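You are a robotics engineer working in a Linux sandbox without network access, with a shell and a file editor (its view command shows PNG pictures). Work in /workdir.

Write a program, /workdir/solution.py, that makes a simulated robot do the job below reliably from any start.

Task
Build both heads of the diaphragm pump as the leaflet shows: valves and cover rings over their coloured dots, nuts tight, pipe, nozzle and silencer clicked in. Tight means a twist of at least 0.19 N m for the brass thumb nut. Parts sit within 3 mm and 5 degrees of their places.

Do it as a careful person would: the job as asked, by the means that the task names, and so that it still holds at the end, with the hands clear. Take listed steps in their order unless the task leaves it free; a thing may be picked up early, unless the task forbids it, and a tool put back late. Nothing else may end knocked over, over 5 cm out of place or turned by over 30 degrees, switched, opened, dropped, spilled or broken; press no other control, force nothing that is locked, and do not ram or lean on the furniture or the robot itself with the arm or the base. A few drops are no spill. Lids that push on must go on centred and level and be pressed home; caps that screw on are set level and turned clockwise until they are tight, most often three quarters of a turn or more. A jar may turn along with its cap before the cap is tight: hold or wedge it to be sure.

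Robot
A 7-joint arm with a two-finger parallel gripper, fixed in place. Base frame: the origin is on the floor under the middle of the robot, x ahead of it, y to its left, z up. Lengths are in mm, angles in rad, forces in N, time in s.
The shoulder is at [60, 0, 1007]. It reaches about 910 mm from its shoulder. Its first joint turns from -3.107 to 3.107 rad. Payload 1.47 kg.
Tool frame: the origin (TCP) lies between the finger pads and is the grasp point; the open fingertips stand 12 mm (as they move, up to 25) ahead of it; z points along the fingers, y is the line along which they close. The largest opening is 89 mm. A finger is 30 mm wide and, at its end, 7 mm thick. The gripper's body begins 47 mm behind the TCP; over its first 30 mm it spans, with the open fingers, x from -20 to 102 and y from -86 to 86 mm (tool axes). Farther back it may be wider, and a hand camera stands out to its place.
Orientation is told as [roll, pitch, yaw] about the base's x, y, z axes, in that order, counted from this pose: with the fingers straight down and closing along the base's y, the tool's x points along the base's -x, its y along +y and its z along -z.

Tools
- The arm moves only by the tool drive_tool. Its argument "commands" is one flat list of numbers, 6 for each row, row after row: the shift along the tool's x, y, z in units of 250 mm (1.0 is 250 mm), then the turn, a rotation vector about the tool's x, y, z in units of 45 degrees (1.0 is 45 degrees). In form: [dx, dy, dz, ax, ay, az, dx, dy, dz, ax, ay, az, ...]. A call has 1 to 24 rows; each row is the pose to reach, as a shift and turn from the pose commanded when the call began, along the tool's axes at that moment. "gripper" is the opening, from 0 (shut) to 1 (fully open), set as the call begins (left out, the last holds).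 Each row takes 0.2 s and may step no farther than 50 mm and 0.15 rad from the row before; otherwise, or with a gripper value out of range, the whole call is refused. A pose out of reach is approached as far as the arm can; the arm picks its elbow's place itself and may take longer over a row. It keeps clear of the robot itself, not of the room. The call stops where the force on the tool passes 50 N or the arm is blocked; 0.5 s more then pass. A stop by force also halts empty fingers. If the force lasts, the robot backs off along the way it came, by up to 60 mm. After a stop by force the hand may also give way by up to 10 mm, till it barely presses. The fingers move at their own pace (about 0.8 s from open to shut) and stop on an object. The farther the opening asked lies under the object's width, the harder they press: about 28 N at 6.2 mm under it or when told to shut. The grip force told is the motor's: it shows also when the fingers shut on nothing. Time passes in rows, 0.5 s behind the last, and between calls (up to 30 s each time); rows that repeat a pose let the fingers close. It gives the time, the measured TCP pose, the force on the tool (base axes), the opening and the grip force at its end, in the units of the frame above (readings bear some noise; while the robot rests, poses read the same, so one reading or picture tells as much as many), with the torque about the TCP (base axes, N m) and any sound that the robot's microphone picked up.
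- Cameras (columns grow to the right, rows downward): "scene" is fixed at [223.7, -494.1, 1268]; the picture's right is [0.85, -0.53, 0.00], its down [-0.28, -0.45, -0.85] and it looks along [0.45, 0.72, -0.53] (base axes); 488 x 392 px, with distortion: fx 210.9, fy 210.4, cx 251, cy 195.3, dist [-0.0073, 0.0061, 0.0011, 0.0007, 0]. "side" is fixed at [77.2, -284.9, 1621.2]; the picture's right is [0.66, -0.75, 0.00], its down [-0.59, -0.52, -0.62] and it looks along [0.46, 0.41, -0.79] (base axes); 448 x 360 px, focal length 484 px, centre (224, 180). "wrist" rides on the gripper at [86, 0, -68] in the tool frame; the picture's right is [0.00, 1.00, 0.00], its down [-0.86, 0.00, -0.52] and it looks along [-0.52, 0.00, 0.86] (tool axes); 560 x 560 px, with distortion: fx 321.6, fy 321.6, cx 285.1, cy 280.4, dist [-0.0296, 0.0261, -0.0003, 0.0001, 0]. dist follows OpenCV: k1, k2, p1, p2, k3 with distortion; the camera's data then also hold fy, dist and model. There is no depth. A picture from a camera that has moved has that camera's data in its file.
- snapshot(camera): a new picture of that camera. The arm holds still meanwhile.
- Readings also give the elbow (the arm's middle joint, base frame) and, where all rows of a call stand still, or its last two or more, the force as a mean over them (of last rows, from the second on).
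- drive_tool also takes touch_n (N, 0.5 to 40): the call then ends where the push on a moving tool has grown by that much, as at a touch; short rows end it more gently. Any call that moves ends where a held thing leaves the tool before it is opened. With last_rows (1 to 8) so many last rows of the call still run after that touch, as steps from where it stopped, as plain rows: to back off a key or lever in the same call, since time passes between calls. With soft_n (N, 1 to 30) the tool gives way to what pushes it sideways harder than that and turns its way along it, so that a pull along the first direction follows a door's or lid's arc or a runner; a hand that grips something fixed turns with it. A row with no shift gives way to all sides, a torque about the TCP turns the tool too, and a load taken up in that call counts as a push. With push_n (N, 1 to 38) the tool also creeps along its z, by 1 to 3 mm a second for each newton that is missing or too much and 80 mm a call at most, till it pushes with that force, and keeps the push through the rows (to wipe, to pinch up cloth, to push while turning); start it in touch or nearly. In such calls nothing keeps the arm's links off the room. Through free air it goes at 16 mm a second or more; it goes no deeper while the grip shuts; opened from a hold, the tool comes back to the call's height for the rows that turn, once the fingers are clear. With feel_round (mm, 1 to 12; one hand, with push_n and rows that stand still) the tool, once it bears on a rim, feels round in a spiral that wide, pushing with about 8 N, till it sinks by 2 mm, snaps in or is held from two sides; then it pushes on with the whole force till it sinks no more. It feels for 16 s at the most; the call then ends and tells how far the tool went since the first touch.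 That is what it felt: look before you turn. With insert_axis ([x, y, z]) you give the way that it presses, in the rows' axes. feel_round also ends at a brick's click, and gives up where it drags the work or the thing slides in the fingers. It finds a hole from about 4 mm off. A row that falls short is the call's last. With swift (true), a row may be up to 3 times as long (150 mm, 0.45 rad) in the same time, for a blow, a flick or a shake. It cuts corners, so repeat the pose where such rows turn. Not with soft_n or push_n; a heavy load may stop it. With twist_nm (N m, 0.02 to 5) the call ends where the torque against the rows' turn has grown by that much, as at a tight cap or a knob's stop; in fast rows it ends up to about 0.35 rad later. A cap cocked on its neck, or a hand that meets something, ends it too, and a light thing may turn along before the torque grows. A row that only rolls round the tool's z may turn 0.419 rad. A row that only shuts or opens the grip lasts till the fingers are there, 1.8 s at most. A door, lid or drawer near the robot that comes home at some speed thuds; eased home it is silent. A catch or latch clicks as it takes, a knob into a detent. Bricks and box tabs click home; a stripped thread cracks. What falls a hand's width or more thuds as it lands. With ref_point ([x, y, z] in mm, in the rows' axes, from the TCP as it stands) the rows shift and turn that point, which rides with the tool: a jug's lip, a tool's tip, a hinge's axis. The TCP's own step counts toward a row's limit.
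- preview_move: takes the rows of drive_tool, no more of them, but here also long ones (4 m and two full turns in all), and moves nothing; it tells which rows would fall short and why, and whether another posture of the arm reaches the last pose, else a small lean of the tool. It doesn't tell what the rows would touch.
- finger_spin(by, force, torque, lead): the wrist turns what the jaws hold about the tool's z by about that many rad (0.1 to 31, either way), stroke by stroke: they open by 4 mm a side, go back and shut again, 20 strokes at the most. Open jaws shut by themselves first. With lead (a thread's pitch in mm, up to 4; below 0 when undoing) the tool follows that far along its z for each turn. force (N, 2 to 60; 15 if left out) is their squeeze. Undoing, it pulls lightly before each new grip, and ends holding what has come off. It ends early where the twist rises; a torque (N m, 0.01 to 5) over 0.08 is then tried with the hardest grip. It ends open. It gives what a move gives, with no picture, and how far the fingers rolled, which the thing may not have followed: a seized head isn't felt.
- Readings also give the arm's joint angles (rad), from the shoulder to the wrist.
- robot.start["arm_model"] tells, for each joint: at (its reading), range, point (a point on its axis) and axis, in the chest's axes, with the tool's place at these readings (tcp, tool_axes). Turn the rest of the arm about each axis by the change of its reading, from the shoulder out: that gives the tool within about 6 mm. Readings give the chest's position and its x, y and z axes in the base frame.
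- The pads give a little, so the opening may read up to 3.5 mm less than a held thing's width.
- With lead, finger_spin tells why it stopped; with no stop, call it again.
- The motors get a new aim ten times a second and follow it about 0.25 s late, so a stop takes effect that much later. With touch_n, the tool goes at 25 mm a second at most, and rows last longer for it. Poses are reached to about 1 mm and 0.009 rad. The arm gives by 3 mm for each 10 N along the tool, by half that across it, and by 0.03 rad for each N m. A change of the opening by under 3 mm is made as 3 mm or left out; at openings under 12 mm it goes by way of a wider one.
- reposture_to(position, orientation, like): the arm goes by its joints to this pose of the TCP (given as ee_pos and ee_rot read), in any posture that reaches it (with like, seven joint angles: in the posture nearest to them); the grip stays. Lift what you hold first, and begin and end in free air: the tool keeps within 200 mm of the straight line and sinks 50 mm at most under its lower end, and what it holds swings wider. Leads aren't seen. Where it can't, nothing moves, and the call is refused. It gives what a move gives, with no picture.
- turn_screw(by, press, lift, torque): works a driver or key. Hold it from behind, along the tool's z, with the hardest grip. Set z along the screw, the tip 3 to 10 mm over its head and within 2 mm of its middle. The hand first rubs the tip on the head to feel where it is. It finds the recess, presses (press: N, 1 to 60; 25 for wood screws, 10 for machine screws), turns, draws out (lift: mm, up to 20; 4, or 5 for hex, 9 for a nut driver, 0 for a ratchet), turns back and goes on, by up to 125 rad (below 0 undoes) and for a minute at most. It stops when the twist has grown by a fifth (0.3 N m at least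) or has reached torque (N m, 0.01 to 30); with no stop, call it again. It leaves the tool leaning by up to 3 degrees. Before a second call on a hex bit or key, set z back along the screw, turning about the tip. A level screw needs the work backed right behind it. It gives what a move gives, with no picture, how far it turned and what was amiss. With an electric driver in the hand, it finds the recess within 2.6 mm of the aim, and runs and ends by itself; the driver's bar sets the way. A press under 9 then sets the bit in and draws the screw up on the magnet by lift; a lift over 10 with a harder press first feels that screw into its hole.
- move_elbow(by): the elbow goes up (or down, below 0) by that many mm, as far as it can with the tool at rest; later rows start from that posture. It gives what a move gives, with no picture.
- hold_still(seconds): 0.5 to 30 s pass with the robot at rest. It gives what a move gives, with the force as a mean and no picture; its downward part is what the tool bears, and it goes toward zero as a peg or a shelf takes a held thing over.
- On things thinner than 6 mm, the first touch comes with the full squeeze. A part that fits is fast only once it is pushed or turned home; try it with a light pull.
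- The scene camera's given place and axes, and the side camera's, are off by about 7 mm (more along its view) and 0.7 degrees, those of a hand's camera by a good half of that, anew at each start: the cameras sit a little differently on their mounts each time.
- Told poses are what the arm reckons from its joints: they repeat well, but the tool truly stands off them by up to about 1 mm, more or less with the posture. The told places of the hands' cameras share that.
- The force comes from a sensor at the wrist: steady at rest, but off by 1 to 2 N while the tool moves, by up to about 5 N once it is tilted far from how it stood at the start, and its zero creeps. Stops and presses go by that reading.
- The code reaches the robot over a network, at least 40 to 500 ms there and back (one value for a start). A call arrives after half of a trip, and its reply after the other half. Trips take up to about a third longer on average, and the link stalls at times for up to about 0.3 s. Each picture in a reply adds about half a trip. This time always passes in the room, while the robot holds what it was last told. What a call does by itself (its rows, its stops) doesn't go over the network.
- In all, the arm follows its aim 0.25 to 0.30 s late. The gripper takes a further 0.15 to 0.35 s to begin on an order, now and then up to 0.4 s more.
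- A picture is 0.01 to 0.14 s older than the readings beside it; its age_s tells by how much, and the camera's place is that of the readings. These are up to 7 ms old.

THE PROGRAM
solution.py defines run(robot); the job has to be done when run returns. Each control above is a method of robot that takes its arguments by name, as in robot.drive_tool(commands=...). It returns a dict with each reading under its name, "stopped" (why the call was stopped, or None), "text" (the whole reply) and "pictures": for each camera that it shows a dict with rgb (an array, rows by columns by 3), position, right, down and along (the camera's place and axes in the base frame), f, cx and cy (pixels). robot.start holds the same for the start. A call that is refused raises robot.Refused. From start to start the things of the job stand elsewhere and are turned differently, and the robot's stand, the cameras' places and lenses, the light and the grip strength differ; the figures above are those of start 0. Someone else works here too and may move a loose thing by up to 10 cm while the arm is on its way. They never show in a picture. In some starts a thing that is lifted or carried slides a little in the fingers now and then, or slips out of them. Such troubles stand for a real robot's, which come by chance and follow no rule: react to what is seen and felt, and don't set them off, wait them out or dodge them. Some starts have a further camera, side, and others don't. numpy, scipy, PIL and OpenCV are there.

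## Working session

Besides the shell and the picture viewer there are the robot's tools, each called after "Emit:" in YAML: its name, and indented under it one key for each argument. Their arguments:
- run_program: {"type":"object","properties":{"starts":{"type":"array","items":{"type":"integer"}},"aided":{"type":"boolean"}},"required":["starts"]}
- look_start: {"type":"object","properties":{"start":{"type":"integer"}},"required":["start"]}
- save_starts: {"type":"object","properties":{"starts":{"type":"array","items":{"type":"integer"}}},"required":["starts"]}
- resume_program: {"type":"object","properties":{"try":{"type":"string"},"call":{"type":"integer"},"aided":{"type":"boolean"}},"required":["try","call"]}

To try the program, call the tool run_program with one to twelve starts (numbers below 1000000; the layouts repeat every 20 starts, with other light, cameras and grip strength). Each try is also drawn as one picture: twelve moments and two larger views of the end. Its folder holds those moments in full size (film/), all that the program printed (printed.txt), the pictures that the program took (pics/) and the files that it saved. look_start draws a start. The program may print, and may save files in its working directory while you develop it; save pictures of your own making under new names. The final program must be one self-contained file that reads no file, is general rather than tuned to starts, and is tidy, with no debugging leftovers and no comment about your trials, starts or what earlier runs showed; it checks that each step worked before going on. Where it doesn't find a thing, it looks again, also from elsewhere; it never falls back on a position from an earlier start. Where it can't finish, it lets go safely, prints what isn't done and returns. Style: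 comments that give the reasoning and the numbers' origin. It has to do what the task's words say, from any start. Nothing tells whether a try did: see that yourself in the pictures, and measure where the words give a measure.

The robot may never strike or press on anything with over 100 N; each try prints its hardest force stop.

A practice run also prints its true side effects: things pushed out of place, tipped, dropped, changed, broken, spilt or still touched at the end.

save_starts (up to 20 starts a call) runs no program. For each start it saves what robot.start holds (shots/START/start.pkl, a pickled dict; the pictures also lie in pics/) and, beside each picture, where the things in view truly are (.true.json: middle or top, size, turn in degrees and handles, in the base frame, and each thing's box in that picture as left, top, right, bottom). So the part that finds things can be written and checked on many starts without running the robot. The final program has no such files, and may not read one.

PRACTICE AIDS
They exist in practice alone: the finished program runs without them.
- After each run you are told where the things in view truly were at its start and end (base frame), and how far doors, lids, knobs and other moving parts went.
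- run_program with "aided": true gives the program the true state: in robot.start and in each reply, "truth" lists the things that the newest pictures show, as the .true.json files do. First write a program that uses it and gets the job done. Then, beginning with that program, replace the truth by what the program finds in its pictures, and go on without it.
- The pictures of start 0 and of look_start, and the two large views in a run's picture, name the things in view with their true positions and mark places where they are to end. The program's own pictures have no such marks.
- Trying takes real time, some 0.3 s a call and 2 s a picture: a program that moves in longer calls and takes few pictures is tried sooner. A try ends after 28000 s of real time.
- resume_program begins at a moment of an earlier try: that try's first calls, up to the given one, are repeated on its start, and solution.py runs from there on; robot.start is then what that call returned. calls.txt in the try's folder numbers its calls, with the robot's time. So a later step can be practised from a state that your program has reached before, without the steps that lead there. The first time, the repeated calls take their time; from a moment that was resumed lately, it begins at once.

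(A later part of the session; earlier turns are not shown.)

View /workdir/runs/035_start235/film.png

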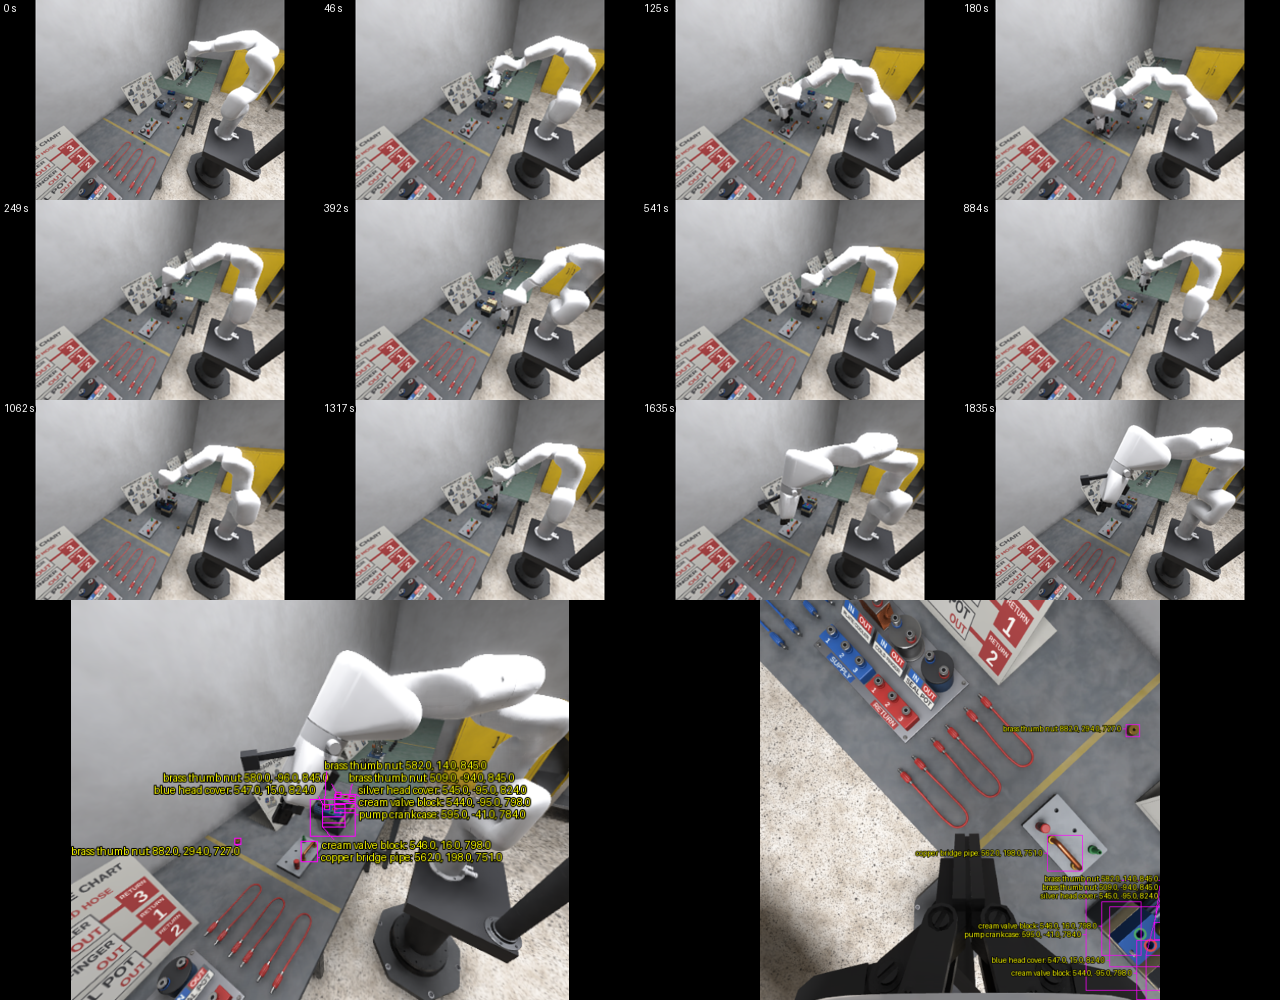

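```bash
cd /workdir; sed -n 560,680p runs/035_start235/calls.txt | cut -c1-200; ls runs/035_start235/pics | grep png | awk -F_ '$1>560 && $1<760' | tr '\n' ' '; wc -l src/*; cat src/50_planning.py
```

```text
560 1131.0 s reposture_to
561 1132.0 s drive_tool
562 1133.1 s reposture_to
563 1134.1 s drive_tool
564 1135.2 s reposture_to
565 1136.5 s drive_tool
566 1137.6 s hold_still
567 1137.7 s snapshot
568 1139.9 s drive_tool
569 1142.7 s drive_tool
570 1144.3 s drive_tool
571 1145.9 s drive_tool
572 1147.5 s drive_tool
573 1148.6 s hold_still
574 1148.7 s snapshot
575 1152.1 s drive_tool
576 1217.9 s finger_spin
577 1280.8 s finger_spin
578 1316.5 s finger_spin
579 1318.4 s drive_tool
580 1319.9 s reposture_to
581 1321.0 s hold_still
582 1321.1 s snapshot
583 1328.0 s drive_tool
584 1329.1 s reposture_to
585 1330.2 s reposture_to
586 1331.4 s reposture_to
587 1333.1 s reposture_to
588 1338.6 s drive_tool
589 1339.7 s hold_still
590 1339.8 s snapshot
591 1341.5 s drive_tool
592 1343.2 s drive_tool
593 1344.3 s hold_still
594 1344.4 s snapshot
595 1345.9 s drive_tool
596 1347.4 s drive_tool
597 1349.6 s drive_tool
598 1351.5 s drive_tool
599 1352.5 s reposture_to
600 1353.8 s reposture_to
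601 1354.9 s reposture_to
602 1356.3 s drive_tool
603 1359.1 s reposture_to
604 1360.2 s hold_still
605 1360.3 s snapshot
606 1361.9 s reposture_to
607 1363.0 s hold_still
608 1363.1 s snapshot
609 1368.3 s reposture_to
610 1369.4 s hold_still
611 1369.5 s snapshot
612 1371.5 s reposture_to
613 1372.6 s hold_still
614 1372.7 s snapshot
615 1376.4 s reposture_to
616 1377.5 s hold_still
617 1377.6 s snapshot
618 1379.8 s reposture_to
619 1380.9 s hold_still
620 1381.0 s snapshot
621 1382.4 s reposture_to
622 1383.5 s hold_still
623 1383.6 s snapshot
624 1385.8 s reposture_to
625 1386.9 s hold_still
626 1387.0 s snapshot
627 1419.7 s drive_tool
628 1420.8 s reposture_to
629 1422.0 s reposture_to
630 1423.5 s reposture_to
631 1425.0 s reposture_to
632 1426.5 s reposture_to
633 1427.9 s reposture_to
634 1428.9 s reposture_to
635 1433.1 s drive_tool
636 1434.2 s hold_still
637 1434.3 s snapshot
638 1436.0 s drive_tool
639 1436.9 s drive_tool
640 1438.7 s reposture_to
641 1440.3 s reposture_to
642 1444.3 s drive_tool
643 1445.4 s hold_still
644 1445.5 s snapshot
645 1447.2 s drive_tool
646 1448.0 s drive_tool
647 1449.3 s reposture_to
648 1451.0 s reposture_to
649 1452.7 s reposture_to
650 1454.0 s reposture_to
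651 1458.0 s drive_tool
652 1459.1 s hold_still
653 1459.2 s snapshot
654 1460.9 s drive_tool
655 1461.7 s drive_tool
656 1463.0 s reposture_to
657 1464.3 s reposture_to
658 1465.5 s reposture_to
659 1469.8 s drive_tool
660 1470.9 s hold_still
661 1471.0 s snapshot
662 1472.7 s drive_tool
663 1473.5 s drive_tool
664 1474.6 s reposture_to
665 1475.8 s reposture_to
666 1477.5 s reposture_to
667 1478.7 s reposture_to
668 1482.8 s drive_tool
669 1483.9 s hold_still
670 1484.0 s snapshot
671 1503.6 s drive_tool
672 1504.8 s reposture_to
673 1505.9 s reposture_to
674 1507.8 s drive_tool
675 1509.9 s reposture_to
676 1511.0 s hold_still
677 1511.1 s snapshot
678 1513.5 s reposture_to
679 1514.6 s hold_still
680 1514.7 s snapshot
572_wrist.png 578_wrist.png 589_wrist.png 595_wrist.png 599_wrist.png 603_wrist.png 619_wrist.png 626_wrist.png 636_wrist.png 644_wrist.png 648_wrist.png 659_wrist.png 662_wrist.png 665_wrist.png 668_wrist.png 671_wrist.png 674_wrist.png 677_wrist.png 681_wrist.png 692_wrist.png 699_wrist.png 709_wrist.png 717_wrist.png 726_wrist.png 733_wrist.png 736_wrist.png 739_wrist.png 742_wrist.png 745_wrist.png 748_wrist.png 751_wrist.png 755_wrist.png     15 src/00_about.py
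   257 src/10_geometry.py
   200 src/20_kit.py
   178 src/30_vision.py
   255 src/35_finding.py
   279 src/40_arm.py
   201 src/50_planning.py
   312 src/60_bench.py
   551 src/70_building.py
  2248 total


# ---------------------------------------------------------------------------
# Choosing grips
# ---------------------------------------------------------------------------

HOVER = 25      # mm between the fingertips and a part while the camera looks at it
# The robot's own column, as wide as it looks in the pictures.
COLUMN = (Shape([], post(30, 0, 0, 1100, 110)), np.eye(4))


class Grip:
    """A way to hold a part: tool is the tool's pose in the part's frame, width what the fingers close on."""

    def __init__(self, kind, tool, width, margin, cost, is_upright=False, suits_fitting=False):
        self.kind, self.tool, self.width = kind, tool, width
        self.is_upright, self.suits_fitting = is_upright, suits_fitting
        self.opening, self.release = round(width + 2 * margin), round(width + 6)
        self.cost = cost + 0.4 * (6 - margin)

    def retreat(self, pose, room):
        """The shift that takes the fingertips room mm clear of the part at pose.

        It goes straight up, or else along the fingers, which may reach under the part.
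        """
        tool = pose @ self.tool
        way = np.array([0, 0, 1.0]) if self.is_upright else -tool[:3, 2]
        depth = np.max((apply(pose, self.kind.shape.skin) - apply(tool, (0, 0, tip_reach(self.width)))) @ way)
        return frame(*way * (depth + room))


@lru_cache(maxsize=None)
def upright_grips(kind):
    """The grips from above, the best first. The fingers close along the part's x (the pipe's y).

    The cost rises as the hold gets shallower, more slanted or more off
    centre. Only the plates can be taken off centre or with a roll.
    """
    grips = []
    rolls, alongs = ((0, -0.12, 0.12), (0, -25, 25)) if kind.is_plate else ((0,), (0,))
    yaws = (0,) if kind is PIPE else (PI / 2, -PI / 2) if kind.period == 2 * PI else (PI / 2,)
    pitches = np.arange(-5, 6) * 0.15
    for tips, margin, pitch, roll, along, yaw in product(kind.tips, (6, 3), pitches, rolls, alongs, yaws):
        # A rolled hand keeps its lower finger 2 mm off the bench.
        height = max(tips, 2 + abs(np.sin(roll)) * (kind.width / 2 + margin + 7))
        # A pitched hand moves sideways till the part is near the fingertips' lower corner.
        shift = along + np.clip(27 * pitch, -8, 8)
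        tool = tool_pose((0, 0, height), yaw, pitch, roll) @ frame(shift, 0, -tip_reach(kind.width))
        cost = 0.15 * (height - kind.tips[0]) + 6 * abs(pitch) + 20 * abs(roll) + 0.06 * abs(along)
        # A nut is spun about the tool's axis, so it has to be held square.
        suits_fitting = roll == 0 and along == 0 and abs(pitch) < (0.1 if kind is NUT else 0.2)
        grips.append(Grip(kind, tool, kind.width, margin, cost, True, suits_fitting))
    return sorted(grips, key=lambda grip: grip.cost)


def hold_grips(kind):
    """The grips from all round the holds; the hold lies depth mm up the pad and across mm off its middle."""
    for (point, axis, width), angle in product(kind.holds, np.arange(0, 2 * PI, 0.1)):
        hold = frame(*point) @ tilted(0, PI / 4 * axis) @ tool_pose((0, 0, 0), PI / 2, angle)
        off_centre = np.linalg.norm(point - kind.middle) / kind.radius
        for across, depth, margin in product((0, -5, 5, -8, 8, -11, 11), (3.5, 5, 8, 13), (6, 3)):
            tool = hold.copy()
            tool[:3, 3] = apply(hold, (across, 0, depth - tip_reach(width)))
            yield Grip(kind, tool, width, margin, 8 + 2 * off_centre + 6 / depth + 0.06 * abs(across))


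def lean_cost(tool, width, bench):
    """How awkward the hand's lean is; infinite if its shut fingers or its camera would touch the bench."""
    if tool[2, 2] > -0.3 or abs(tool[2, 1]) > 0.35:
        return np.inf
    lowest = tool[2, 3] + np.min(hand_corners(round(width)) @ tool[2, :3]) - bench
    return 2 * np.arccos(min(-tool[2, 2], 1)) ** 4 + np.exp(1.2 - lowest) if lowest > 1.2 else np.inf


def passes_part(grip):
    """Whether the hand gets past the part itself, and the fingers then meet only its hold."""
    skin = apply(inverse(grip.tool), grip.kind.shape.skin)
    swept = np.vstack([skin + (0, 0, way) for way in range(0, 60, 6)])
    return grip.is_upright or not (hand_shape(grip.opening).distances(swept, 2)
                                   or hand_shape(round(grip.width + 3)).distances(skin, 0.5))


class Site:
    """A place where the hand takes or leaves a part, with the things round it.

    frames are those of the part that its symmetry makes equal, spent the tool poses that have been tried.
    """

    def __init__(self, kind, pose, obstacles, bench, seat=None, spent=()):
        self.kind, self.pose, self.obstacles, self.bench = kind, pose, obstacles, bench
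        self.seat, self.spent = seat, spent
        self.frames = [pose @ frame(yaw=yaw) for yaw in np.arange(0, 2 * PI - 0.01, kind.period or PI / 24)]
        if kind.is_reversible and lean_of(pose) > 0.1:
            self.frames += [turned @ kind.flip for turned in self.frames]
        top = apply(pose, kind.shape.skin)[:, 2].max()
        self.target = np.r_[apply(pose, kind.middle)[:2], pose[2, 3] + seat.entry - kind.below + 1 if seat else top]
        self.neighbours = [thing for thing in obstacles if clearance(apply(pose, kind.shape.corners), [thing], 50) < 50]
        self.rated = {}

    def pose_cost(self, tool, gap):
        """How awkward a tool pose is; infinite if it is out of reach or the hand would touch something.

        Everything stands on the bench, so the way straight down to a free pose is free too.
        The camera should see the target from 30 mm higher, and a spent pose is a last resort.
        """
        if not is_easy(tool):
            return np.inf
        room = clearances(arm_points(tool, gap), self.obstacles, 14)
        if np.any(room < 1):
            return np.inf
        eye = apply(raised(tool, 30), MOUNT[:3, 3])
        hidden = any(shape.hides(apply(inverse(pose), [self.target]), apply(inverse(pose), eye), 0)[0]
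                     for shape, pose in self.obstacles)
        tries = sum(apart(tool, other) < 20 and np.abs(tool - other)[:3, :3].max() < 0.35 for other in self.spent)
        joints, stretch = posture(tool)
        strain = (joints[6] / 2.7) ** 4 + max(stretch - LONGEST, 0)
        return 3 * np.sum(np.exp(-room / 4)) + strain + 3 * hidden + 8 * tries

    def cost_of(self, grip, pose):
        tool, gap = pose @ grip.tool, grip.release if self.seat else grip.opening
        cost = lean_cost(tool, grip.width, self.bench)
        # Most grips fail at the fingertips, which are quick to test.
        if cost == np.inf or clearance(apply(tool, fingertip_points(gap)), self.neighbours, 1) < 1:
            return np.inf
        cost += self.pose_cost(tool, gap)
        if cost < np.inf and not grip.is_upright:
            cost += self.pose_cost(grip.retreat(pose, HOVER) @ tool, gap) / 4
        return cost

    def rate(self, grip):
        """The cost of the grip here, and the part's frame in which it costs that."""
        if grip not in self.rated:
            self.rated[grip] = min(((self.cost_of(grip, pose), pose) for pose in self.frames), key=itemgetter(0))
        return self.rated[grip]


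def dragging_poses(site):
    """Costs and tool poses in which the shut fingertips rest on the part's top, near its middle; the best first."""
    skin, rated = apply(site.pose, site.kind.shape.skin), []
    top = skin[skin[:, 2] > site.target[2] - 1]
    for x, y in ((0, 0), (1, 0), (0, 1), (-1, 0), (0, -1)):
        spot = top[np.argmin(np.linalg.norm(top - site.target - site.kind.radius / 2 * np.array([x, y, 0]), axis=1))]
        for yaw, pitch, roll in product(np.arange(24) * PI / 12, np.arange(-4, 5) * 0.3, np.arange(-2, 3) * 0.3):
            tool = tool_pose((0, 0, 0), yaw, pitch, roll)
            tips = apply(tool, fingertip_points(0))
            tool = frame(*spot - tips[tips[:, 2] < tips[:, 2].min() + 1.5].mean(axis=0)) @ tool
            if apply(tool, hand_corners(0))[:, 2].min() > spot[2] - 3:
                cost = 2 * np.arccos(min(-tool[2, 2], 1)) ** 4 + 4 * np.hypot(x, y)
                rated.append((cost + site.pose_cost(raised(tool, -2), 0), tool))
    return sorted((option for option in rated if option[0] < np.inf), key=itemgetter(0))


class Plan:
    """The best upright grip that suits all the sites; poses are the part's frames there."""

    def __init__(self, sites):
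        self.sites, self.cost, self.grip, self.poses = sites, np.inf, None, []
        is_fitting = any(site.seat for site in sites)
        for grip in upright_grips(sites[0].kind):
            if grip.suits_fitting or not is_fitting:
                cost = grip.cost
                for site in sites:
                    cost += site.rate(grip)[0] if cost < self.cost else 0
                if cost < self.cost:
                    self.cost, self.grip, self.poses = cost, grip, [site.rate(grip)[1] for site in sites]


@lru_cache(maxsize=None)
def ways_to_rest(kind):
    """For each of its rests: all (cost, grip, part's frame) to hold it so over the origin of a bare bench."""
    grips, ways = upright_grips(kind) + list(hold_grips(kind)), []
    for tilts in kind.rests:
        rated = []
        for choice, tilt in enumerate(tilts):
            pose = resting(kind, tilted(tilt))
            rated += [(grip.cost + choice + lean_cost(turned @ grip.tool, grip.width, 0), grip, turned)
                      for turned in (pose, pose @ frame(yaw=PI)) for grip in grips]
        ways.append(sorted((way for way in rated if way[0] < np.inf), key=itemgetter(0)))
    return ways


def best_way(ways, site):
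    """Of these ways to put a part down, the (grip, frame) that best suits taking it at site, or None."""
    least, best = np.inf, None
    for cost, grip, pose in ways:
        if cost < least and cost + site.rate(grip)[0] < least and passes_part(grip):
            least, best = cost + site.rate(grip)[0], (grip, pose)
    return best


@lru_cache(maxsize=None)
def turning_grips(kind, rest):
    """The best few grips to turn the part from that rest to the one before it, where nothing is in the way.

    A quarter turn needs the whole range of the hand: it leans about 60 degrees
    with the camera up, and about 30 with the camera down.
    """
    after, before = ways_to_rest(kind)[rest - 1:rest + 1]
    onward = {grip: cost for cost, grip, _ in reversed(after)}
    both = sorted(((cost + onward[grip], grip) for cost, grip, _ in before if grip in onward), key=itemgetter(0))
    return list(islice((grip for _, grip in both if passes_part(grip)), 8))
```

```bash
cd /workdir; cat src/70_building.py
```

```text
# ---------------------------------------------------------------------------
# Building the pump
# ---------------------------------------------------------------------------

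# Where the camera looks down from: distance from the shoulder, bearing in
# degrees and the last joint's angle. Near the robot the hand is turned
# sideways, so that the fingers don't hide the bench's front edge.
SURVEY = [(400, 62, 1.3), (310, 22, 1.3), (310, -12, -1.3), (400, -42, -1.3),
          (610, -28, 0), (610, -3, 0), (610, 22, 0), (610, 47, 0)]
SURVEY_HEIGHT = 470.0
# Views of the crankcase from all round: distance, the last joint's angle and pitch.
CALIBRATION = [(260, -1.6, 0.54), (230, -1.9, -0.1), (230, 0, 0), (240, 1.9, -0.1), (230, 1.6, 0.5)]
# Views of a fallen part from four sides and from above: the last joint's angle and pitch.
ALL_ROUND = [(-2.3, -0.2), (-0.8, -0.2), (0.8, -0.2), (1.5, 0.5), (2.3, -0.2)]
ROOM = 18                       # mm kept from things on the way; three times what a swing may stray
TOLERANCE = 3.0                 # mm: the task's
# N m, call by call: a third over what the task calls tight. The pads slip
# at about 0.3; where they do so sooner, a tenth over will do.
NUT_TORQUES = (0.25, 0.25, 0.25, 0.25, 0.21)
SNAP_FORCE = 47.0               # N: push fits take up to 45, and the arm stops at 50
PATIENCE = 20                   # moves in a row that fit no part; a trouble counts as three


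class Builder:
    def __init__(self, robot):
        self.robot, self.arm, self.bench = robot, Arm(robot), Bench()
        self.part, self.grip = None, None       # the part in the fingers, and how it was taken
        self.held = None                        # its pose in the tool frame
        self.surveys, self.free_force = 0, np.zeros(3)

    # -- Getting about ------------------------------------------------------

    def moving_points(self, pose):
        points = arm_points(pose, self.arm.gap)
        return np.vstack([points, apply(pose @ self.held, self.part.kind.shape.skin)]) if self.part else points

    def clear_height(self, pose, things):
        """The tool's height, from this pose upward, at which the hand and its part pass clear of things.

        An empty hand keeps over the pump. A part is carried low, so that it wouldn't fall
        far, but higher than any loose part, since those may have been moved.
        """
        floor = self.bench.z + (COVER_H + 10 if self.part else assembly_of(self.bench.fitted).top + 20)
        pose = raised(pose, max(floor - self.moving_points(pose)[:, 2].min(), 0))
        while clearance(self.moving_points(pose), things, ROOM) < ROOM:
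            pose = raised(pose, 15)
        return pose[2, 3]

    def rise(self):
        arm = self.arm
        height = self.clear_height(arm.pose, self.bench.things())
        if height > arm.position[2] + 1:
            arm.go(within_reach(at_height(arm.aim, height)), 25)

    def corners_to(self, goal, level):
        """The way on the level. The hand straightens if its lean would strain the arm, and keeps off the leaflet."""
        def way():
            return [pose for ends in zip(corners, corners[1:]) for pose in path_between(*ends, 30)][:-1]

        corners = [within_reach(at_height(pose, level)) for pose in (self.arm.aim, goal)]
        if not all(map(is_easy, way())):
            corners[1:1] = [within_reach(tool_pose(pose[:3, 3], tool_angles(pose)[0])) for pose in corners]
        leaflets, middle = [(LEAFLET, pose) for pose in self.bench.leaflets], len(corners) // 2
        if any(clearance(self.moving_points(pose), leaflets, 15) < 15 for pose in way()):
            corners[middle:middle] = [drawn_in(pose, max(radius_of(pose) - 480, 0))
                                      for pose in corners[middle - 1:middle + 1]]
        return corners

    def travel(self, goal, gap=None):
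        """Up, across in steps that rise before what is in the way, and gently down to goal."""
        arm, things = self.arm, self.bench.things()
        self.rise()
        if gap is not None:
            arm.set_gap(gap)
        level = arm.position[2] if self.part else self.clear_height(at_height(arm.pose, self.bench.z), things)
        corners = self.corners_to(goal, level)
        for last, corner in zip(corners, corners[1:]):
            for pose in path_between(last, corner, 15):
                height = self.clear_height(at_height(pose, level), things)
                if height > level + 1:
                    if apart(arm.aim, last) > 5 or np.abs(arm.aim - last)[:3, :3].max() > 0.05:
                        arm.glide(within_reach(at_height(last, level)))
                    arm.go(within_reach(at_height(last, height)), 25)
                last, level = pose, max(level, height)
            arm.glide(within_reach(at_height(corner, level)))
        arm.go(goal, 20, touch_n=LIGHT_TOUCH + 1.5)

    # -- Looking ------------------------------------------------------------

    def survey(self):
        """Maps the bench, and searches for the parts that are lost."""
        bench, views = self.bench, self.survey_views()
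        correction = bench.find_case(views, self.arm.correction)
        if not bench.is_measured:
            self.calibrate(correction)
            for view in views:
                view.camera = view.told @ self.arm.correction
        bench.find_tray(views)
        if bench.first_views:
            bench.check_parts(views)
        else:
            bench.find_parts(views)
        check_map(self)  #DEV
        for part in list(bench.lost):
            for foot in bench.likely_feet(views, part)[:4]:
                if self.examine(part, foot):
                    break
                bench.searched.append(foot)

    def survey_views(self):
        """Each further survey looks from somewhat different places."""
        arm = self.arm
        nearer, turn = ((0, 0), (45, 9), (-25, -9))[self.surveys % 3]
        self.surveys += 1
        poses = []
        for radius, degrees, wrist in SURVEY:
            angle = np.radians(degrees + turn)
            point = np.r_[SHOULDER[:2] + (radius - nearer) * np.array([np.cos(angle), np.sin(angle)]), self.bench.z]
            poses.append(aimed_at(point, SURVEY_HEIGHT, wrist, 0.54))
        self.rise()
        arm.glide(within_reach(tool_pose((*arm.position[:2], poses[0][2, 3]), tool_angles(arm.pose)[0])))
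        arm.set_gap(0)
        views = []
        for pose in poses:
            arm.swing(pose)
            views.append(arm.look())
        return views

    def calibrate(self, correction):
        """Measures the wrist camera's mount and the bench's height on the crankcase."""
        arm, bench = self.arm, self.bench
        arm.set_gap(FULL_GAP)
        views = []
        for distance, wrist, pitch in CALIBRATION:
            arm.glide(aimed_at(bench.case[:3, 3] + (0, 0, 80), distance, wrist, pitch))
            views.append(arm.look())
        correction, case, share = calibrate(views, CASE, bench.case, correction, 20)
        log("calibrated", correction[:3, 3], case[:3, 3], np.degrees(yaw_of(case)), share)  #DEV
        if share < 0.6:
            raise Trouble("the camera could not be calibrated")
        arm.correction, bench.z, bench.case = correction, case[2, 3], frame(*case[:3, 3], yaw_of(case))
        bench.is_measured = True

    def look_round(self, foot, kind):
        """Close views from all round, each as near as the hand can get over a part that may stand on end."""
        views, obstacles = [], self.bench.obstacles()
        for wrist, pitch in ALL_ROUND:
            for distance in np.arange(150 + 2 * kind.radius, 400, 25):
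                pose = aimed_at(foot + (0, 0, kind.radius / 2), distance, wrist, pitch)
                points = arm_points(pose, FULL_GAP)
                if (is_easy(pose) and points[:, 2].min() > foot[2] + 2 * kind.radius + ROOM
                        and clearance(points, obstacles, ROOM) == ROOM):
                    self.travel(pose, FULL_GAP)
                    views.append(self.arm.look())
                    break
        return views

    def examine(self, part, foot):
        """Looks for a lost part near foot and measures how it lies. Returns whether it is there."""
        bench, kind = self.bench, part.kind
        views = self.look_round(foot, kind)
        if len(views) < 2:
            return False
        fit = locate(views, kind, foot, bench.z, bench.obstacles(), bench.middles())
        pose = settled(kind, fit.pose, bench.z)
        if kind.is_plate and not colours_suit(views, kind, pose):
            pose = pose @ frame(yaw=PI)
        is_there = (fit.share > 0.55 and fit.count > 40 and fit.stands_out() and colours_suit(views, kind, pose)
                    and is_vacant(apply(pose, kind.middle), bench.middles()))
        log("EXAMINED", kind.name, foot, apply(pose, kind.middle), np.degrees(lean_of(pose)), fit.share, fit.count, len(views), is_there)  #DEV
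        for view in views[:2]: overlay(view, [(kind.shape, pose, bench.obstacles())], f"examined{views.index(view)}")  #DEV
        if is_there:
            bench.leave(part, pose)
        return is_there

    def measure_held(self, view):
        """Measures how the held part has slid along the fingers. Returns whether it was seen.

        It may also tip about the line between the pads. One view can hardly
        tell that from its distance, so a tip counts only if it suits clearly better.
        """
        pads = inverse(self.held) @ frame(z=tip_reach(self.arm.gap) - 4)
        straight, tipped = (max((Fit([view], self.part.kind.shape, view.tool @ frame(z=slide) @ self.held,
                                     [0.08, 0.1, 2, 0.002, tip, 0.004], pivot=pads) for slide in (0, 3, 6, 9)),
                                key=lambda fit: fit.share) for tip in (0.002, 0.1))
        fit = tipped if tipped.share > straight.share + 0.12 else straight
        shape = self.part.kind.shape; log("  tipped?", tipped.step * DEG, tipped.share, straight.share)  #DEV
        log("in hand", (inverse(view.tool) @ fit.pose - self.held)[:3, 3], fit.step[3:] * 57.3, fit.share, fit.count)  #DEV
        if fit.share < 0.5: overlay(view, [(shape, fit.pose, ())], "askew")  #DEV
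        if fit.share > 0.4:
            self.held = inverse(view.tool) @ fit.pose
        return fit.share > 0.25

    def measure_seat(self, view, seat, others):
        """The seat's pose. Blocks and covers have 0.7 mm of play on the studs, so their holes are measured too."""
        bench = self.bench
        whole = Fit([view], assembly_of(bench.fitted), bench.case, [3, 3, 0.7, 0, 0, 0.02], others,
                    reaches=(8, 5, 3, 2, 1.5))
        log("pump", whole.step * DEG, whole.share, whole.count)  #DEV
        if whole.share < 0.4:
            overlay(view, [(assembly_of(bench.fitted), whole.pose, others)], "nocase")  #DEV
            raise Trouble("the crankcase is no longer where it was seen")
        bench.case = at_height(whole.pose, bench.z)
        origins, spread = [], [0.6, 0.6, 0, 0, 0, 0.004]
        for guide in seat.guides:
            rest = assembly_of(other for other in bench.fitted if other is not guide)
            fit = Fit([view], guide.kind.shape, whole.pose @ guide.pose, spread, [(rest, whole.pose), *others],
                      reaches=(3, 2, 1.5))
            origins.append(apply(fit.pose, seat.offset - guide.offset))
            log("guide", fit.step * DEG, fit.share, fit.count)  #DEV
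        if not seat.guides:
            rest = [(other.kind.shape, whole.pose @ other.pose) for other in bench.fitted]
            whole = Fit([view], CASE, whole.pose, spread, rest + list(others), reaches=(3, 2, 1.5))
            origins.append(apply(whole.pose, seat.offset))
            log("guide", whole.step * DEG, whole.share, whole.count)  #DEV
        return frame(*np.mean(origins, axis=0), yaw_of(whole.pose))

    def measure_seated(self, part, seat):
        """Measures a part that has been left in its seat. Returns its height over it."""
        bench, shape, view = self.bench, part.kind.shape, self.arm.look()
        target = self.measure_seat(view, seat, [(shape, part.pose)])
        others = [(assembly_of(bench.fitted), target @ inverse(seat.pose))]
        fit = max((Fit([view], shape, raised(target, lift), [0.4, 0.4, 3, 0, 0, 0.005], others) for lift in (0, 4, 8)),
                  key=lambda fit: fit.share)
        height = fit.pose[2, 3] - target[2, 3]
        log("SEATED", seat.kind.name, fit.step[:2], height, fit.share, fit.count)  #DEV
        if fit.share < 0.5 or abs(height) > seat.rest + 2: overlay(view, [(shape, fit.pose, others)], "seated")  #DEV
        is_seen = fit.share >= 0.4 and colours_suit([view], part.kind, fit.pose)
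        if not is_seen or not -TOLERANCE < height < seat.rest + TOLERANCE:
            bench.lose(part, part.pose)
            raise Trouble(f"the {part.kind.name} does not sit right")
        part.pose = fit.pose
        return height

    # -- Taking and leaving -------------------------------------------------

    def pick(self, part, grip, pose):
        """Takes the part, whose frame is at pose, and lifts it off the bench or out of its pocket."""
        arm, hover = self.arm, grip.retreat(pose, HOVER) @ pose @ grip.tool
        self.travel(hover, grip.opening)
        try:
            pose = self.close_on(part, grip, pose)
        except Trouble:
            self.bench.lose(part, pose)
            self.bench.spent.append(pose @ grip.tool)
            arm.set_gap(grip.opening)
            arm.move(hover, 5, touch_n=8)
            raise
        self.bench.take(part)
        self.part, self.grip, self.held = part, grip, inverse(arm.pose) @ pose
        part.pose, part.is_fast, arm.holds = pose, False, True
        arm.go(raised(arm.aim, part.kind.below + 6), 4)

    def close_on(self, part, grip, pose):
        """Measures the part from where the hand hovers, and grips it. Returns its pose in the shut fingers."""
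        arm, kind, others = self.arm, part.kind, self.bench.obstacles(part)
        pivot, turn = level_pivot(kind, pose), 0 if part.is_upright and not kind.period else 0.05
        views = [arm.look()]
        # The arm's height is off by up to a millimetre, which shows where the camera looks from the side.
        seen = max((Fit(views, kind.shape, pose, [4, 4, sag, 0, 0, turn], others, pivot, (12, 7, 4, 2, 1.5))
                    for sag in (0, 0.3)), key=lambda fit: fit.share - 0.15 * abs(fit.step[2]))
        log("seen", kind.name, seen.step * DEG, seen.share, seen.count, "grip", np.round(tool_angles(grip.tool), 2), grip.opening)  #DEV
        # In the hand's shadow, a dark part may show less than half of its edges.
        if not (seen.share > 0.5 or seen.stands_out()) or not colours_suit(views, kind, seen.pose):
            overlay(views[0], [(kind.shape, seen.pose, others)], "unseen")  #DEV
            raise Trouble(f"the {kind.name} is no longer where it was seen")
        grasp = seen.pose @ grip.tool
        arm.go(grip.retreat(seen.pose, 8) @ grasp, 5, touch_n=LIGHT_TOUCH)
        # Low grips come within 2 mm of the bench, so the fingers may touch it at the very end.
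        if arm.move(grasp, 4, touch_n=LIGHT_TOUCH) and np.linalg.norm(arm.position - grasp[:3, 3]) > 2:
            raise Trouble(f"the fingers met something on their way to the {kind.name}")
        # Two views from different heights tell the part's height, which one alone would mix up with its x.
        views.append(arm.look())
        seen = Fit(views, kind.shape, seen.pose, [1, 1, 0.7, 0, 0, turn], others, pivot)
        arm.set_gap(0)
        log("gripped", seen.step * DEG, seen.share, arm.gap, arm.force)  #DEV
        if abs(arm.gap - grip.width) > 3.5:
            raise Trouble(f"the fingers missed the {kind.name}")
        # The fingers push the part along the line on which they close.
        along_fingers = inverse(seen.pose) @ frame(*apply(seen.pose, kind.middle), tool_angles(arm.pose)[0])
        closed = Fit([arm.look()], kind.shape, seen.pose, [1, 2, 0, 0, 0, turn], others, along_fingers)
        log("closed", closed.step * DEG, closed.share)  #DEV
        return closed.pose

    def let_go(self):
        """Opens just enough to draw back, and does so till the part can be seen."""
        arm, part = self.arm, self.part
        self.bench.leave(part, arm.pose @ self.held)
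        self.part, arm.holds = None, False
        arm.set_gap(self.grip.release)
        arm.go(self.grip.retreat(part.pose, HOVER + 7) @ arm.aim, 10)

    def put_down(self, pose):
        """Sets the held part on the bench, by touch."""
        try:
            self.travel(raised(pose @ inverse(self.held), 15))
        except Trouble:
            self.bench.barred += [pose] if self.arm.holds else []
            raise
        self.measure_held(self.arm.look())
        self.free_force = self.arm.force
        self.arm.move(raised(pose @ inverse(self.held), -3), 1, touch_n=LIGHT_TOUCH)
        log("put down", (self.arm.pose @ self.held - pose)[:3, 3], self.arm.force)  #DEV
        self.relax()
        self.let_go()

    def move_aside(self, part):
        """Takes a part to a free spot and turns it toward upright; or a neighbour, if that keeps the fingers off it."""
        bench, wanted = self.bench, part
        for part in [wanted] + bench.neighbours(wanted):
            plan = bench.plan_aside(part)
            if plan:
                break
        else:
            return self.drag_out(wanted)
        grip, start, end = plan
        log("ASIDE", part.kind.name, start[:2, 3], end[:2, 3], np.degrees([lean_of(start), lean_of(end)]))  #DEV
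        is_sure = part.is_upright and grip.is_upright and lean_of(end) < 0.01 and not part.kind.below
        self.pick(part, grip, start)
        self.put_down(end)
        part.pose = settled(part.kind, part.pose, bench.z)
        if not is_sure:
            self.find_again(part, part.pose)

    def drag_out(self, part):
        """Slides a part that no grip gets at into the open; it slips on the bench sooner than under the fingertips."""
        arm, bench, pose, drag = self.arm, self.bench, part.pose, self.bench.plan_drag(part)
        if not drag:
            raise Trouble(f"the fingers can't get at the {part.kind.name}")
        start, end = drag
        shift = (end - start)[:3, 3]
        log("DRAG", part.kind.name, start[:3, 3], end[:3, 3], np.degrees(tool_angles(start)))  #DEV
        bench.spent.append(start)
        self.travel(raised(start, 10), 0)
        bench.lose(part, pose)
        if arm.move(raised(start, -5), 1, touch_n=LIGHT_TOUCH):
            # 3 mm more make a push of 3 to 6 N, which is enough to take a cover along.
            arm.shift((0, 0, -3))
            arm.move(frame(*shift) @ arm.aim, 2.5, touch_n=15)
        moved = frame(*(arm.position - start[:3, 3])[:2])
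        arm.go(raised(arm.aim, 15), 5)
        self.find_again(part, moved @ pose)

    def find_again(self, part, pose):
        """Measures a part that has been left at about that pose."""
        self.bench.lose(part, pose)
        if not self.examine(part, foot_of(part.kind, pose)):
            raise Trouble(f"the {part.kind.name} did not stay where it was put")

    # -- Fitting ------------------------------------------------------------

    def lower_into(self, goal, seat):
        """Feeds the held part into its guide, till it rests over goal. Returns whether it has got that far."""
        arm = self.arm

        def height():
            return arm.position[2] - goal[2, 3]

        arm.go(raised(goal, seat.entry + 3), 4, touch_n=LIGHT_TOUCH)
        self.free_force = arm.force
        arm.move(raised(goal, seat.entry - 4), 0.7, touch_n=LIGHT_TOUCH)
        log("entered", arm.position - goal[:3, 3], arm.force - self.free_force)  #DEV
        if not arm.reply["stopped"]:
            if height() > 20:
                arm.move(raised(goal, 15), 3, touch_n=8)
            arm.move(raised(goal, seat.rest - 4), 1, touch_n=6)
            log("lowered", arm.position - goal[:3, 3], arm.force - self.free_force)  #DEV
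        if height() > seat.rest + 2:
            down = arm.pose[:3, :3].T @ [0, 0, -1]
            arm.drive([arm.aim] * 3, push_n=8, feel_round=3, insert_axis=down.tolist())
            log("felt", arm.position - goal[:3, 3], arm.force - self.free_force)  #DEV
        if height() > seat.rest + 2:
            self.press(16, height())
        return height() < seat.rest + 2

    def press(self, limit, travel):
        """Pushes down harder and harder, till something snaps or up to limit N or travel mm.

        The arm bows outward under load, so the aim gives way to the side force.
        """
        arm = self.arm
        lowest, snaps = arm.position[2] - travel, arm.snaps
        for _ in range(40):
            push = arm.force - self.free_force
            if (arm.snaps > snaps or push[2] > limit - 1 or arm.position[2] < lowest
                    or arm.shift([*GIVE[:2] * push[:2], -min(1.3, GIVE[2] * (limit - push[2]))])):
                break
        log("pressed", arm.snaps > snaps, arm.position[2] - lowest - travel, arm.force - self.free_force)  #DEV
        self.relax()

    def relax(self):
        """Takes the load off the hand, so that it doesn't jump when it opens."""
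        for _ in range(4):
            push = self.arm.force - self.free_force
            if np.linalg.norm(push) < 3:
                return
            self.arm.shift(0.9 * GIVE * push)

    def press_from_above(self, part):
        """Presses on the part's top with shut fingers, where the pads would slide. Returns whether it snapped in."""
        arm, hover, snaps = self.arm, self.arm.aim, self.arm.snaps
        arm.set_gap(0)
        for x in (0, -28, 28) if part.kind is PIPE else (0,):
            if arm.snaps == snaps:
                top = apply(part.pose, (x, 0, part.kind.shape.top))
                touching = pose_of(top, hover[:3, :3]) @ frame(z=-tip_reach(0))
                arm.go(raised(touching, 8), 5, touch_n=LIGHT_TOUCH)
                self.free_force = arm.force
                arm.move(raised(touching, -4), 1, touch_n=LIGHT_TOUCH)
                self.press(SNAP_FORCE, 8)
                arm.go(raised(touching, 20), 10)
        arm.set_gap(part.kind.width + 26)
        arm.go(hover, 10)
        part.pressings += 1
        return arm.snaps > snaps

    def tighten(self, nut, grip):
        """Spins the nut down its 1 mm thread; about six turns take it to the cover."""
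        arm, hover = self.arm, self.arm.aim
        over_stud = tool_pose(apply(nut.pose, (0, 0, grip.tool[2, 3])), tool_angles(hover)[0])
        arm.go(over_stud, 4, touch_n=LIGHT_TOUCH)
        for torque in NUT_TORQUES:
            stopped = arm.note(self.robot.finger_spin(by=20, force=25, torque=torque, lead=1.0))
            log("spin", arm.position, arm.position - over_stud[:3, 3], arm.reply["ft_torque"], extra(arm.reply))  #DEV
            if stopped:
                break
        arm.go(at_height(arm.aim, hover[2, 3]), 10)
        arm.glide(hover)
        return "torque" in (stopped or "")

    def fit_part(self, part, plan):
        """Takes a part to its seat, and lowers it in by sight and touch."""
        arm, kind, seat = self.arm, part.kind, plan.sites[1].seat
        log("PART", kind.name, seat.offset, plan.cost, arm.reply["clock"])  #DEV
        self.pick(part, plan.grip, plan.poses[0])
        turned, snaps = inverse(plan.sites[1].pose) @ plan.poses[1], arm.snaps
        hover = raised(plan.poses[1] @ inverse(self.held), seat.entry + 20)
        self.travel(hover)
        for _ in range(3):
            # One picture shows both the part and its seat, so the camera's errors cancel.
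            view = arm.look()
            if not self.measure_held(view):
                raise Trouble(f"the {kind.name} hangs askew in the fingers")
            goal = self.measure_seat(view, seat, [(kind.shape, view.tool @ self.held)]) @ turned @ inverse(self.held)
            if self.lower_into(goal, seat):
                break
            log("RETRY", arm.position[2] - goal[2, 3])  #DEV
            arm.go(at_height(arm.pose, goal[2, 3] + seat.entry + 3), 4)
            arm.go(hover, 10, touch_n=8)
        else:
            raise Trouble(f"the {kind.name} would not go in")
        if kind in PLUGS and arm.snaps == snaps:
            # The fingertips bear on the nozzle's collar; on the others they slip at about 22 N.
            self.press(SNAP_FORCE if kind is NOZZLE else 17, arm.position[2] - goal[2, 3] + 4)
        part.is_fast = arm.snaps > snaps
        self.relax()
        self.let_go()
        self.finish(part, seat, plan.grip)

    def finish(self, part, seat, grip):
        """With the hand hovering over a part in its seat: makes it fast if need be, and checks that it is home."""
        height = self.measure_seated(part, seat)
        if seat.rest and not part.is_fast:
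            part.is_fast = self.tighten(part, grip) if part.kind is NUT else self.press_from_above(part)
            height = self.measure_seated(part, seat)
        # A snap tells more surely than the picture, which may put a plug 3 mm too high.
        # A plug that has twice borne more than any push fit takes was home already.
        has_snapped = part.is_fast and part.kind in PLUGS
        is_firm = part.is_fast or part.pressings > 1 or not seat.rest
        if not (has_snapped or is_firm and height < TOLERANCE):
            part.is_fast = False
            raise Trouble(f"the {part.kind.name} is not home")
        self.bench.take(part)
        self.bench.fitted.append(seat)

    # -- The whole job ------------------------------------------------------

    def do_next(self):
        """One move: finishes a part that is in its seat already, makes room, or fits the next part."""
        bench = self.bench
        for part in bench.loose:
            seat = bench.seat_under(part)
            plan = Plan([bench.seat_site(seat, part)]) if seat else None
            if plan and plan.grip:
                log("RIGHT THERE", part.kind.name)  #DEV
                pose = at_height(plan.poses[0], part.pose[2, 3])
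                self.travel(plan.grip.retreat(pose, HOVER + 7) @ pose @ plan.grip.tool, plan.grip.opening)
                return self.finish(part, seat, plan.grip)
        part, plan = None if bench.fitted else bench.crowded_part(), None
        if part is None:
            part, plan = bench.choose()
        return self.fit_part(part, plan) if plan else self.move_aside(part)

    def free_the_hand(self):
        """After a trouble: a part that is still held is put on a free spot. Either way it has to be looked for."""
        arm, bench, part = self.arm, self.bench, self.part
        if not part:
            return
        arm.holds = False
        arm.note(self.robot.hold_still(seconds=1.5), arm.aim)
        # A stop by force halts empty fingers where they are, and then they don't press.
        if arm.gap > EMPTY_GAP and arm.reply["grasp_force"] > 5:
            arm.holds = True
            place = bench.place_for(part, self.grip, resting(part.kind, pose_of((0, 0, 0), part.pose[:3, :3])))
            self.put_down(part.pose if place is None else place)
            bench.lose(part, part.pose)
        else:
            self.part = None
            bench.lose(part, arm.pose @ self.held)
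            # Till the fingers have been opened, the robot would stop the next move for the loss.
            arm.set_gap(self.grip.release)

    def leave_off(self):
        """Sets down whatever is still held, and takes the hand well clear."""
        arm = self.arm
        if arm.holds:
            arm.move(at_height(arm.pose, self.bench.z), 5, touch_n=LIGHT_TOUCH)
            self.let_go()
        self.part = None
        self.rise()
        arm.go(within_reach(raised(arm.aim, 80)))

    def build(self):
        bench, setbacks, is_mapped = self.bench, 0, False
        while bench.open_seats() and setbacks < PATIENCE:
            done = len(bench.fitted)
            try:
                if not is_mapped:
                    self.free_the_hand()
                    self.survey()
                    is_mapped = True
                self.do_next()
                setbacks = 0 if len(bench.fitted) > done else setbacks + 1
            except (Trouble, self.robot.Refused) as trouble:
                print(f"Trouble: {trouble}. Looking again.")
                log("TROUBLE", trouble)  #DEV
                dev_trouble(self)  #DEV
                setbacks, is_mapped = setbacks + 3, False
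        try:
            self.leave_off()
        except (Trouble, self.robot.Refused) as trouble:
            print(f"The hand may not be clear: {trouble}.")
        for seat in (seat for step in bench.steps for seat in step if seat not in bench.fitted):
            print(f"Not done: the {seat.kind.name} at ({seat.offset[0]:.0f}, {seat.offset[1]:.0f}) on the crankcase.")


def run(robot):
    robot = Recorder(robot)  #DEV
    Builder(robot).build()
```

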